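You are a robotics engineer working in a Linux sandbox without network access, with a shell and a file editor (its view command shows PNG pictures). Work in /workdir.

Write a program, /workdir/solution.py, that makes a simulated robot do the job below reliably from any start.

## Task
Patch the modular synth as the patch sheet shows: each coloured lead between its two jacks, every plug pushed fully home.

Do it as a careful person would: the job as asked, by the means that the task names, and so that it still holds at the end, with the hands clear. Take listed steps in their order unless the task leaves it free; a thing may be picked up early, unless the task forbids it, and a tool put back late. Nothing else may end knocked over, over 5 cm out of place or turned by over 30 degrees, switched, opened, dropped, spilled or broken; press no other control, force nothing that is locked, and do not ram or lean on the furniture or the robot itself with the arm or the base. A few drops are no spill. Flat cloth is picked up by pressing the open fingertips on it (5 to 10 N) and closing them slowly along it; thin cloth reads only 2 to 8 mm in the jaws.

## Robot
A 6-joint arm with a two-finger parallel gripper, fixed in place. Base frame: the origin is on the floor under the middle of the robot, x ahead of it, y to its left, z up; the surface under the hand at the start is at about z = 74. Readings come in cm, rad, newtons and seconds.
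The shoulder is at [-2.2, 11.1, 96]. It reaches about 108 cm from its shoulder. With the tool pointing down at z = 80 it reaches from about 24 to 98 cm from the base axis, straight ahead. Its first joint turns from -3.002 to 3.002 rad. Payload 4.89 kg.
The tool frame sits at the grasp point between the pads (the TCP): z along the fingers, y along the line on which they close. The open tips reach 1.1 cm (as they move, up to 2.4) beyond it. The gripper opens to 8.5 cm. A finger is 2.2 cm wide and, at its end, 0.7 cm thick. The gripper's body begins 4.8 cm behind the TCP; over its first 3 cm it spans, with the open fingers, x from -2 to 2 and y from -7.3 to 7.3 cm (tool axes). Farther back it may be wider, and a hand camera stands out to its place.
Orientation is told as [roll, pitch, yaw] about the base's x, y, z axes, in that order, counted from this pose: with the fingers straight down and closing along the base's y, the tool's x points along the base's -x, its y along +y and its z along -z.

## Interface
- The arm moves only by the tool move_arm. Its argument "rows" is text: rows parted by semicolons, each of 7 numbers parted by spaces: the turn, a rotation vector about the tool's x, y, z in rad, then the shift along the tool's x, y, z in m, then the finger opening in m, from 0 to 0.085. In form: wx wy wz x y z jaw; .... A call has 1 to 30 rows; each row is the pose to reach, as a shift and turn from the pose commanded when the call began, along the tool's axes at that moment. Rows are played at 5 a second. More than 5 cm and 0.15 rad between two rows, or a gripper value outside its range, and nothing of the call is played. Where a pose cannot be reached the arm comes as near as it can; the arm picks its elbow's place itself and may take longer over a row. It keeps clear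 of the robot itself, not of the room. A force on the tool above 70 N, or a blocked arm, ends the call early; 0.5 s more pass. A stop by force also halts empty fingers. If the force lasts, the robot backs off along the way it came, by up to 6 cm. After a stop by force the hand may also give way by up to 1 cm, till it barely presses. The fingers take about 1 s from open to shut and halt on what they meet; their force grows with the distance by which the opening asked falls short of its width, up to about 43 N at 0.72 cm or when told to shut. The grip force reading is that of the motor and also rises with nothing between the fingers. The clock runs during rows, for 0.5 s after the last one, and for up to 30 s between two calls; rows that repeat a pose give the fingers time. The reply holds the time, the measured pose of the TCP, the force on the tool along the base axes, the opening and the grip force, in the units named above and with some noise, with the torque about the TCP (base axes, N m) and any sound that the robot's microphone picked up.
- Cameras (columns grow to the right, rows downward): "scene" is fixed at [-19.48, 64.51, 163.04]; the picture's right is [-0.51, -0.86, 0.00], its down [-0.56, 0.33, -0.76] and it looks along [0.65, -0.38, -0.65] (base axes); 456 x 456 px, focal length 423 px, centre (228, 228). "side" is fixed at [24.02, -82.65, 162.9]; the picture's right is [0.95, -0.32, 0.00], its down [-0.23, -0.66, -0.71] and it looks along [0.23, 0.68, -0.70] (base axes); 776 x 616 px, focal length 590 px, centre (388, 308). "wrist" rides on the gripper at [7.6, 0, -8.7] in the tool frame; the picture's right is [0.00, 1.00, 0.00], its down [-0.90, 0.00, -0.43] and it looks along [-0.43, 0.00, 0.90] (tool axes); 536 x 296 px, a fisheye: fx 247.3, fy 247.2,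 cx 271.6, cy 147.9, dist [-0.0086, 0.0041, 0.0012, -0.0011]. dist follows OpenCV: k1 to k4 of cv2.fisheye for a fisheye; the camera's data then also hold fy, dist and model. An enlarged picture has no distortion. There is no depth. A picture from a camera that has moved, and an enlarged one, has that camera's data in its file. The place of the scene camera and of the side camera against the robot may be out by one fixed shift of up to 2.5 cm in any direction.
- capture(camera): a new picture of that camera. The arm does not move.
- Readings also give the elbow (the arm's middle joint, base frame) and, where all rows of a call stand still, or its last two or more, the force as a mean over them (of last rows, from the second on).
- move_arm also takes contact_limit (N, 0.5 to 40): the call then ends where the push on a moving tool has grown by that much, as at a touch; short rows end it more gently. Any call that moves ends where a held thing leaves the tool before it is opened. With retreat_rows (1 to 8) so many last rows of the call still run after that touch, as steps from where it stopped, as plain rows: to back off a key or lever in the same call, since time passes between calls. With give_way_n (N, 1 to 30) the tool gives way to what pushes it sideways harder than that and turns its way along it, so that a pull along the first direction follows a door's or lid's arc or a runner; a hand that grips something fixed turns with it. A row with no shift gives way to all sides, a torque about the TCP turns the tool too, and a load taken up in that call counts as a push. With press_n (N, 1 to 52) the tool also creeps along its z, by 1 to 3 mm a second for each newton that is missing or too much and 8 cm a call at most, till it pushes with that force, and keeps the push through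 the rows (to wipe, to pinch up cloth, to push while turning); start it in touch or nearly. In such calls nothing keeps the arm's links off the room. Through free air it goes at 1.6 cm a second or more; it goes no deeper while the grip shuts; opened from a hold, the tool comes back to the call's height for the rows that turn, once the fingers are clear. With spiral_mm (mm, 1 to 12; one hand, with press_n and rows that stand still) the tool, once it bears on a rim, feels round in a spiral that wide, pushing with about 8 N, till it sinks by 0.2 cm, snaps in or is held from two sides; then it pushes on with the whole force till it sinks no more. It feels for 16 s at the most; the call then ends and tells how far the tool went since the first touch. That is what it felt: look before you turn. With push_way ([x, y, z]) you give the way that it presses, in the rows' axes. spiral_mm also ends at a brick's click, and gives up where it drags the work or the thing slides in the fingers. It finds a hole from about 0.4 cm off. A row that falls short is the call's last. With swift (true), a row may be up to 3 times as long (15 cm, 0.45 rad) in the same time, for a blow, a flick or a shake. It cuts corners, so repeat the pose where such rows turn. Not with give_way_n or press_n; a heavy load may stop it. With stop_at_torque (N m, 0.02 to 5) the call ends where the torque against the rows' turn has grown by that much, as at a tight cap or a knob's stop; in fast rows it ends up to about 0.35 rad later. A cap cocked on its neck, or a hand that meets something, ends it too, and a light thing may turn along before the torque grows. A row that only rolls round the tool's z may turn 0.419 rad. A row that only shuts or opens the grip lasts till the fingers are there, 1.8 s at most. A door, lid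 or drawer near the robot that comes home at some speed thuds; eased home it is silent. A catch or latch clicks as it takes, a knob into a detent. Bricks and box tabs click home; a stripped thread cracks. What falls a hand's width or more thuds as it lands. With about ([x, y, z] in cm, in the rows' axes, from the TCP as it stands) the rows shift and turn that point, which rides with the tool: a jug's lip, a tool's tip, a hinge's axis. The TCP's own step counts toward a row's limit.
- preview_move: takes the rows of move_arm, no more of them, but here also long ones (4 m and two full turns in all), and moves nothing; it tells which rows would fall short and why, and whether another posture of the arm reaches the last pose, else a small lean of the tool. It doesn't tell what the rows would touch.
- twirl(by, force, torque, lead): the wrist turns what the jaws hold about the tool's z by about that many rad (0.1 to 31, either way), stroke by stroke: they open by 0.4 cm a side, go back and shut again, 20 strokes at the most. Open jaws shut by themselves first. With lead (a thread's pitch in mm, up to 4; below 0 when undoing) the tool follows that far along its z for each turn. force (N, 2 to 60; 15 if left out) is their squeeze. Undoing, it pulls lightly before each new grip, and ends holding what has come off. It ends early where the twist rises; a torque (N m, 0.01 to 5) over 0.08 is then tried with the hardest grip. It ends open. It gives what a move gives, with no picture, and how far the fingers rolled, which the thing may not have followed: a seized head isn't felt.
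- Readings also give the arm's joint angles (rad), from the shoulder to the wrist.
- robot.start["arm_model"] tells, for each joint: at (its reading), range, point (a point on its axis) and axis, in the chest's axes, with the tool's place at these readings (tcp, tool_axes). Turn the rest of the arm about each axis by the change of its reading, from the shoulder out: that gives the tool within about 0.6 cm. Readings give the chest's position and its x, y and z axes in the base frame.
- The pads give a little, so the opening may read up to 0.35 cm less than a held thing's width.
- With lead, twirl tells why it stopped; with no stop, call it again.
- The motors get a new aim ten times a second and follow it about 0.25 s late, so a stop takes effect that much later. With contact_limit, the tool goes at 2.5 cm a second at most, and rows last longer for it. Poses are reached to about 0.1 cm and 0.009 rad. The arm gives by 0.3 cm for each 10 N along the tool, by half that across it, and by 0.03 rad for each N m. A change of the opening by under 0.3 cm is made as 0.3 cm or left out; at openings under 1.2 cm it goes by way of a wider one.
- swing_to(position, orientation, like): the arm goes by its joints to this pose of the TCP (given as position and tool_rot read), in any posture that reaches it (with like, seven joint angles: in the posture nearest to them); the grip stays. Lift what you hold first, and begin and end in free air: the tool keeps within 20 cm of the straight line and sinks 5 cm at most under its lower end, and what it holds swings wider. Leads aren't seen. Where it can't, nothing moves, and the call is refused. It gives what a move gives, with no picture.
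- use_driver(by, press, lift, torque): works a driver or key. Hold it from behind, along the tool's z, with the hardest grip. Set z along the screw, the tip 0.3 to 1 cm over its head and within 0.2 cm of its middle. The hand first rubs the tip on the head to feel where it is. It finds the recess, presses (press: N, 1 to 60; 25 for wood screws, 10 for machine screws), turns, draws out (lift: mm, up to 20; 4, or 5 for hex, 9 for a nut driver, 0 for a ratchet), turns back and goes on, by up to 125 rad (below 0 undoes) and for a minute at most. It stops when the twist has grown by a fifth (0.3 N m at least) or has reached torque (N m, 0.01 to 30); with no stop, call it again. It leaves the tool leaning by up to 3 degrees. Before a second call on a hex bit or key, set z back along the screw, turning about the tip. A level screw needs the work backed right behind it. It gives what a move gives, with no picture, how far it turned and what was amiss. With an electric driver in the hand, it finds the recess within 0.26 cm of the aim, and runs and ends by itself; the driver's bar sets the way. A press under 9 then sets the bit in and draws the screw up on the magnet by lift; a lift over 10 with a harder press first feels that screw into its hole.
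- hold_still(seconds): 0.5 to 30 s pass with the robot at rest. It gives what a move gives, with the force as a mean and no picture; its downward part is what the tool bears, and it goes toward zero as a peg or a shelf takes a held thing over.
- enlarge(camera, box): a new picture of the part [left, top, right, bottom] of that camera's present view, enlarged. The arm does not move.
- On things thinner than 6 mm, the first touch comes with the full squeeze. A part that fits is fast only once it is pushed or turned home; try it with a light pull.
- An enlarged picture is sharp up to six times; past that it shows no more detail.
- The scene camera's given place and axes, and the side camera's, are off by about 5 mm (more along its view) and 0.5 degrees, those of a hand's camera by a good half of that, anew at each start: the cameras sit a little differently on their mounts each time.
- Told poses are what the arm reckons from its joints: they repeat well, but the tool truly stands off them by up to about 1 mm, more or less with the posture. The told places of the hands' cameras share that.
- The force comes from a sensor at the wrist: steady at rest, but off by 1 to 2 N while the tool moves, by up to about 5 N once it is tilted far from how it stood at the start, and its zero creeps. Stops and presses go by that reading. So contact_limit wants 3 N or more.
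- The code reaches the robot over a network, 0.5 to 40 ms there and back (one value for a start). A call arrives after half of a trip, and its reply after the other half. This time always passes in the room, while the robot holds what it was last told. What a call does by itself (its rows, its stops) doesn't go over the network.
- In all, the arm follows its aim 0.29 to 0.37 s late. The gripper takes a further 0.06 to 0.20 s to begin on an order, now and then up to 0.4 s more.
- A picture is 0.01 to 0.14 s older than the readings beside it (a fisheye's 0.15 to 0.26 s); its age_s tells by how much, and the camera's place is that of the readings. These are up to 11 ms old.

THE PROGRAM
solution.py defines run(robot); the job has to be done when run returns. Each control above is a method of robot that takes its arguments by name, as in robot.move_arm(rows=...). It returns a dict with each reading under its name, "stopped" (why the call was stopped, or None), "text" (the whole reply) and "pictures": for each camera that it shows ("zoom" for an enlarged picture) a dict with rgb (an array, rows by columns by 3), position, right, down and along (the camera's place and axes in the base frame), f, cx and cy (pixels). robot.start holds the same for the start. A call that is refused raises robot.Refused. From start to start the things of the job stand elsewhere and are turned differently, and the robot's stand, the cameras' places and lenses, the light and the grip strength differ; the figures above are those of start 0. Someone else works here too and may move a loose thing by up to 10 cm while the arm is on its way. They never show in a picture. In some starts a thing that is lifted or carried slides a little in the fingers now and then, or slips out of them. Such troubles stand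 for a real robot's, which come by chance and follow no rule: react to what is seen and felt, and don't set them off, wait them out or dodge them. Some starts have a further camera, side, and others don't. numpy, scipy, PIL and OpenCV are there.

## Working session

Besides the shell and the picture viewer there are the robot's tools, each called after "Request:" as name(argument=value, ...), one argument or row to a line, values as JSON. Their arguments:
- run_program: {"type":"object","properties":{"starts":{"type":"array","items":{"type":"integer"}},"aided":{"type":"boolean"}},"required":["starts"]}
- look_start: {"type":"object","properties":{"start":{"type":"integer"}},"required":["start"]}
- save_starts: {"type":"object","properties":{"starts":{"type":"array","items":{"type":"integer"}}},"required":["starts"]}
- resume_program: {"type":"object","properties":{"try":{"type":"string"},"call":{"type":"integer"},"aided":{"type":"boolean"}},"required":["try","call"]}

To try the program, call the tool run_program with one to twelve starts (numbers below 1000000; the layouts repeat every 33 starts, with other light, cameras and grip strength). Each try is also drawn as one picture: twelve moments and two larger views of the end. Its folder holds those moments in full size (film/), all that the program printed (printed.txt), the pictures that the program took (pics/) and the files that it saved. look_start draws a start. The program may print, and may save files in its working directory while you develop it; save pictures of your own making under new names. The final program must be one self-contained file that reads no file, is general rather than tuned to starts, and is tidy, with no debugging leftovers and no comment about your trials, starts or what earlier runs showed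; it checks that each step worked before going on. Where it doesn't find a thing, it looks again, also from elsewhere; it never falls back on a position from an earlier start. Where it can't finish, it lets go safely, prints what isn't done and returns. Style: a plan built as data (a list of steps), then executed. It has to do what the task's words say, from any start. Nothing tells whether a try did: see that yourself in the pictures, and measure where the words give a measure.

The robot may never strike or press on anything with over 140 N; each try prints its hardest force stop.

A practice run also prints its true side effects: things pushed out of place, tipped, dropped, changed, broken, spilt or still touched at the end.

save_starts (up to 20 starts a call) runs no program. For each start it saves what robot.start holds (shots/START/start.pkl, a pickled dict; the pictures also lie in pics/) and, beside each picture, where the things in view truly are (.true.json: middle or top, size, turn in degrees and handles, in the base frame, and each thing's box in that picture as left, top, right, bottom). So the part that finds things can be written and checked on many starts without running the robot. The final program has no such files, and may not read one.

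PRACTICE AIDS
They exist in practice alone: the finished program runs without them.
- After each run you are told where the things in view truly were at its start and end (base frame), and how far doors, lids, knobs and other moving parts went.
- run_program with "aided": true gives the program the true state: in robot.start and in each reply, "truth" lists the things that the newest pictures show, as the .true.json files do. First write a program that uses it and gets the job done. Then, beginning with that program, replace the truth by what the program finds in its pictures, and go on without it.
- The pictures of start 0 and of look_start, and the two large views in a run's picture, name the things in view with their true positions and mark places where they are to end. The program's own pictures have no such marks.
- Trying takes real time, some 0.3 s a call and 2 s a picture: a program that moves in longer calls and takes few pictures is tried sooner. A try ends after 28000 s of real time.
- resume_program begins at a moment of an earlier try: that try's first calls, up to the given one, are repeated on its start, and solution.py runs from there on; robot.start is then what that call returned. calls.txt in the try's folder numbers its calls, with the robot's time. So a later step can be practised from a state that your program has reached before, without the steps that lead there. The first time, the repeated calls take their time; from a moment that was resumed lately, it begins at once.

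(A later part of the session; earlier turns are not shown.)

View /workdir/mine/end0.jpg

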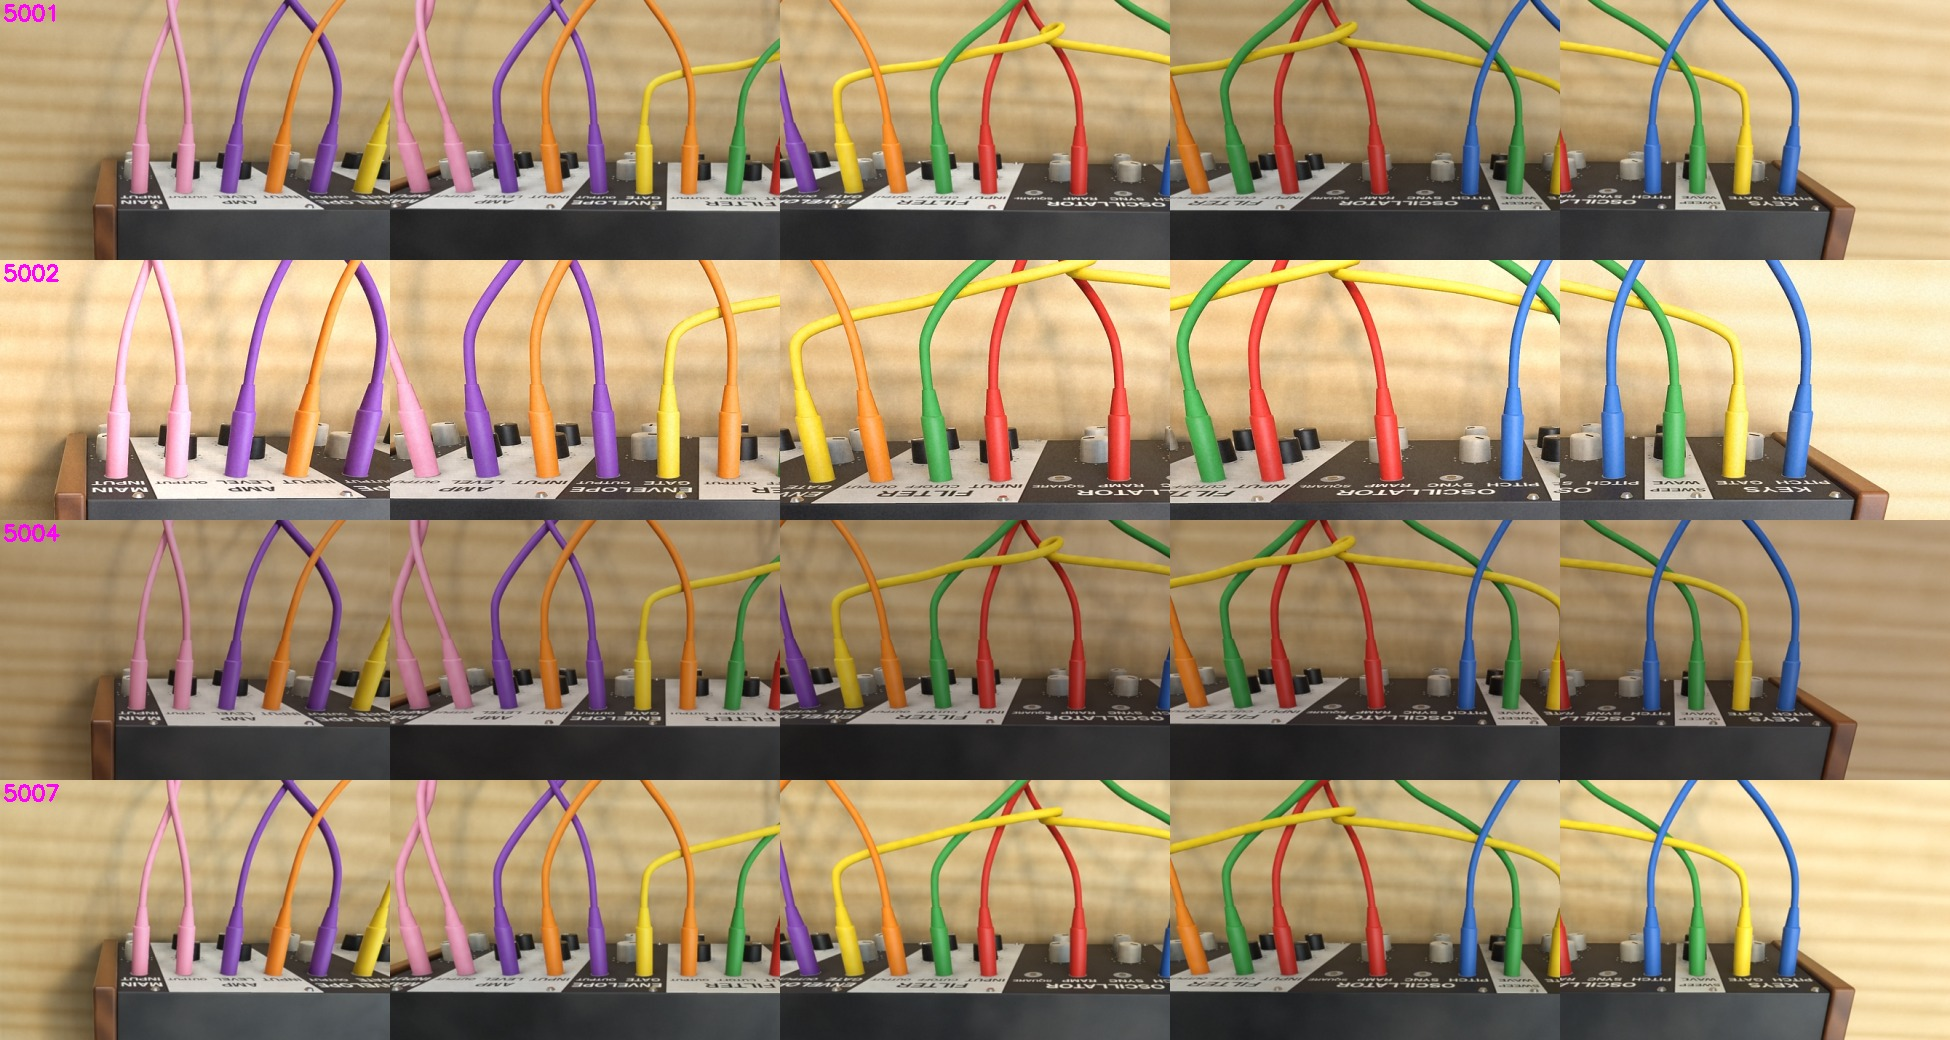

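View /workdir/mine/end1.jpg

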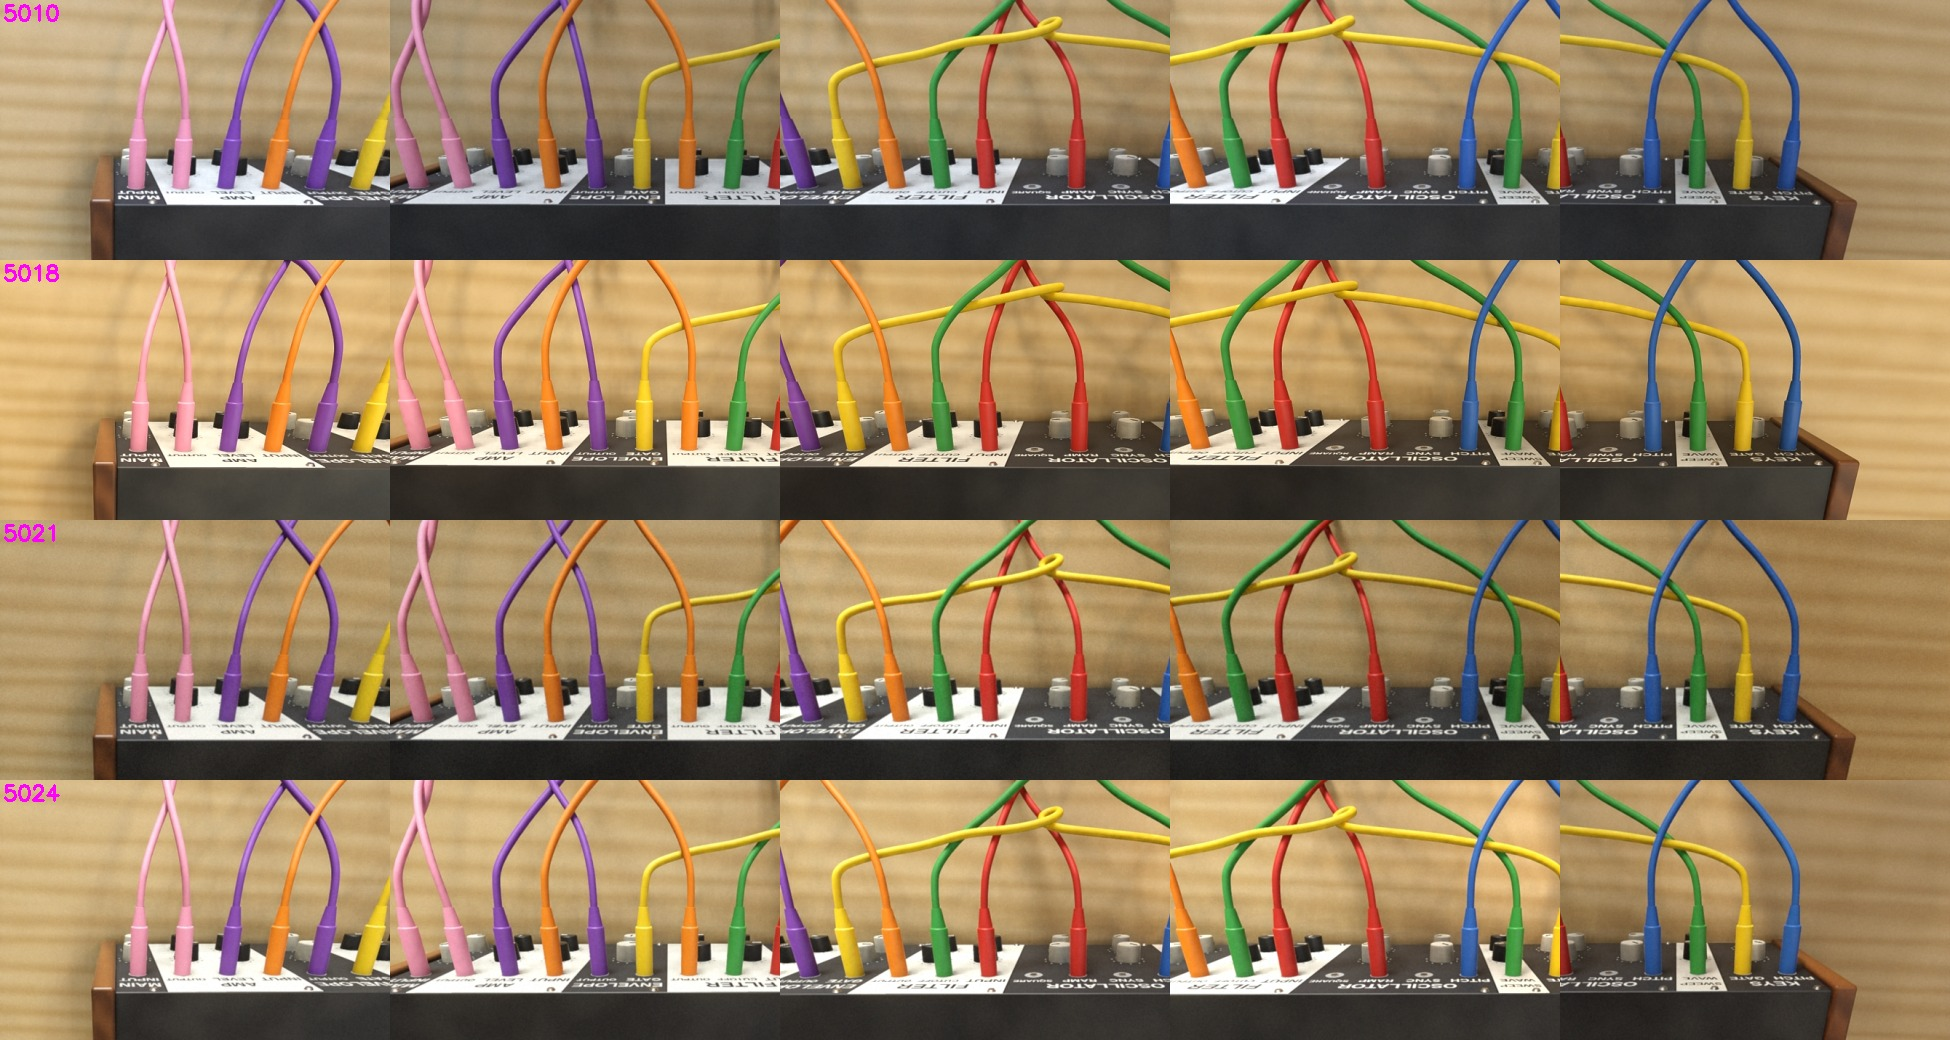

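View /workdir/mine/end2.jpg

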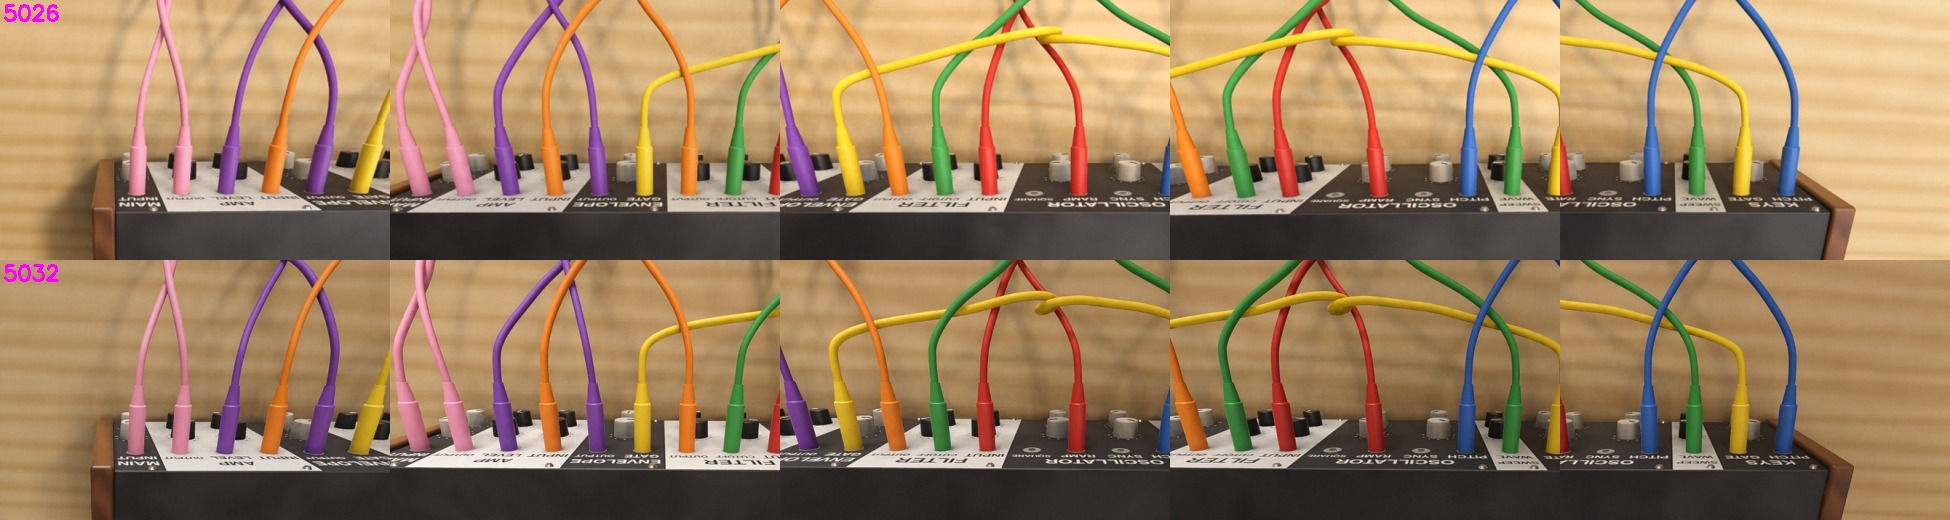

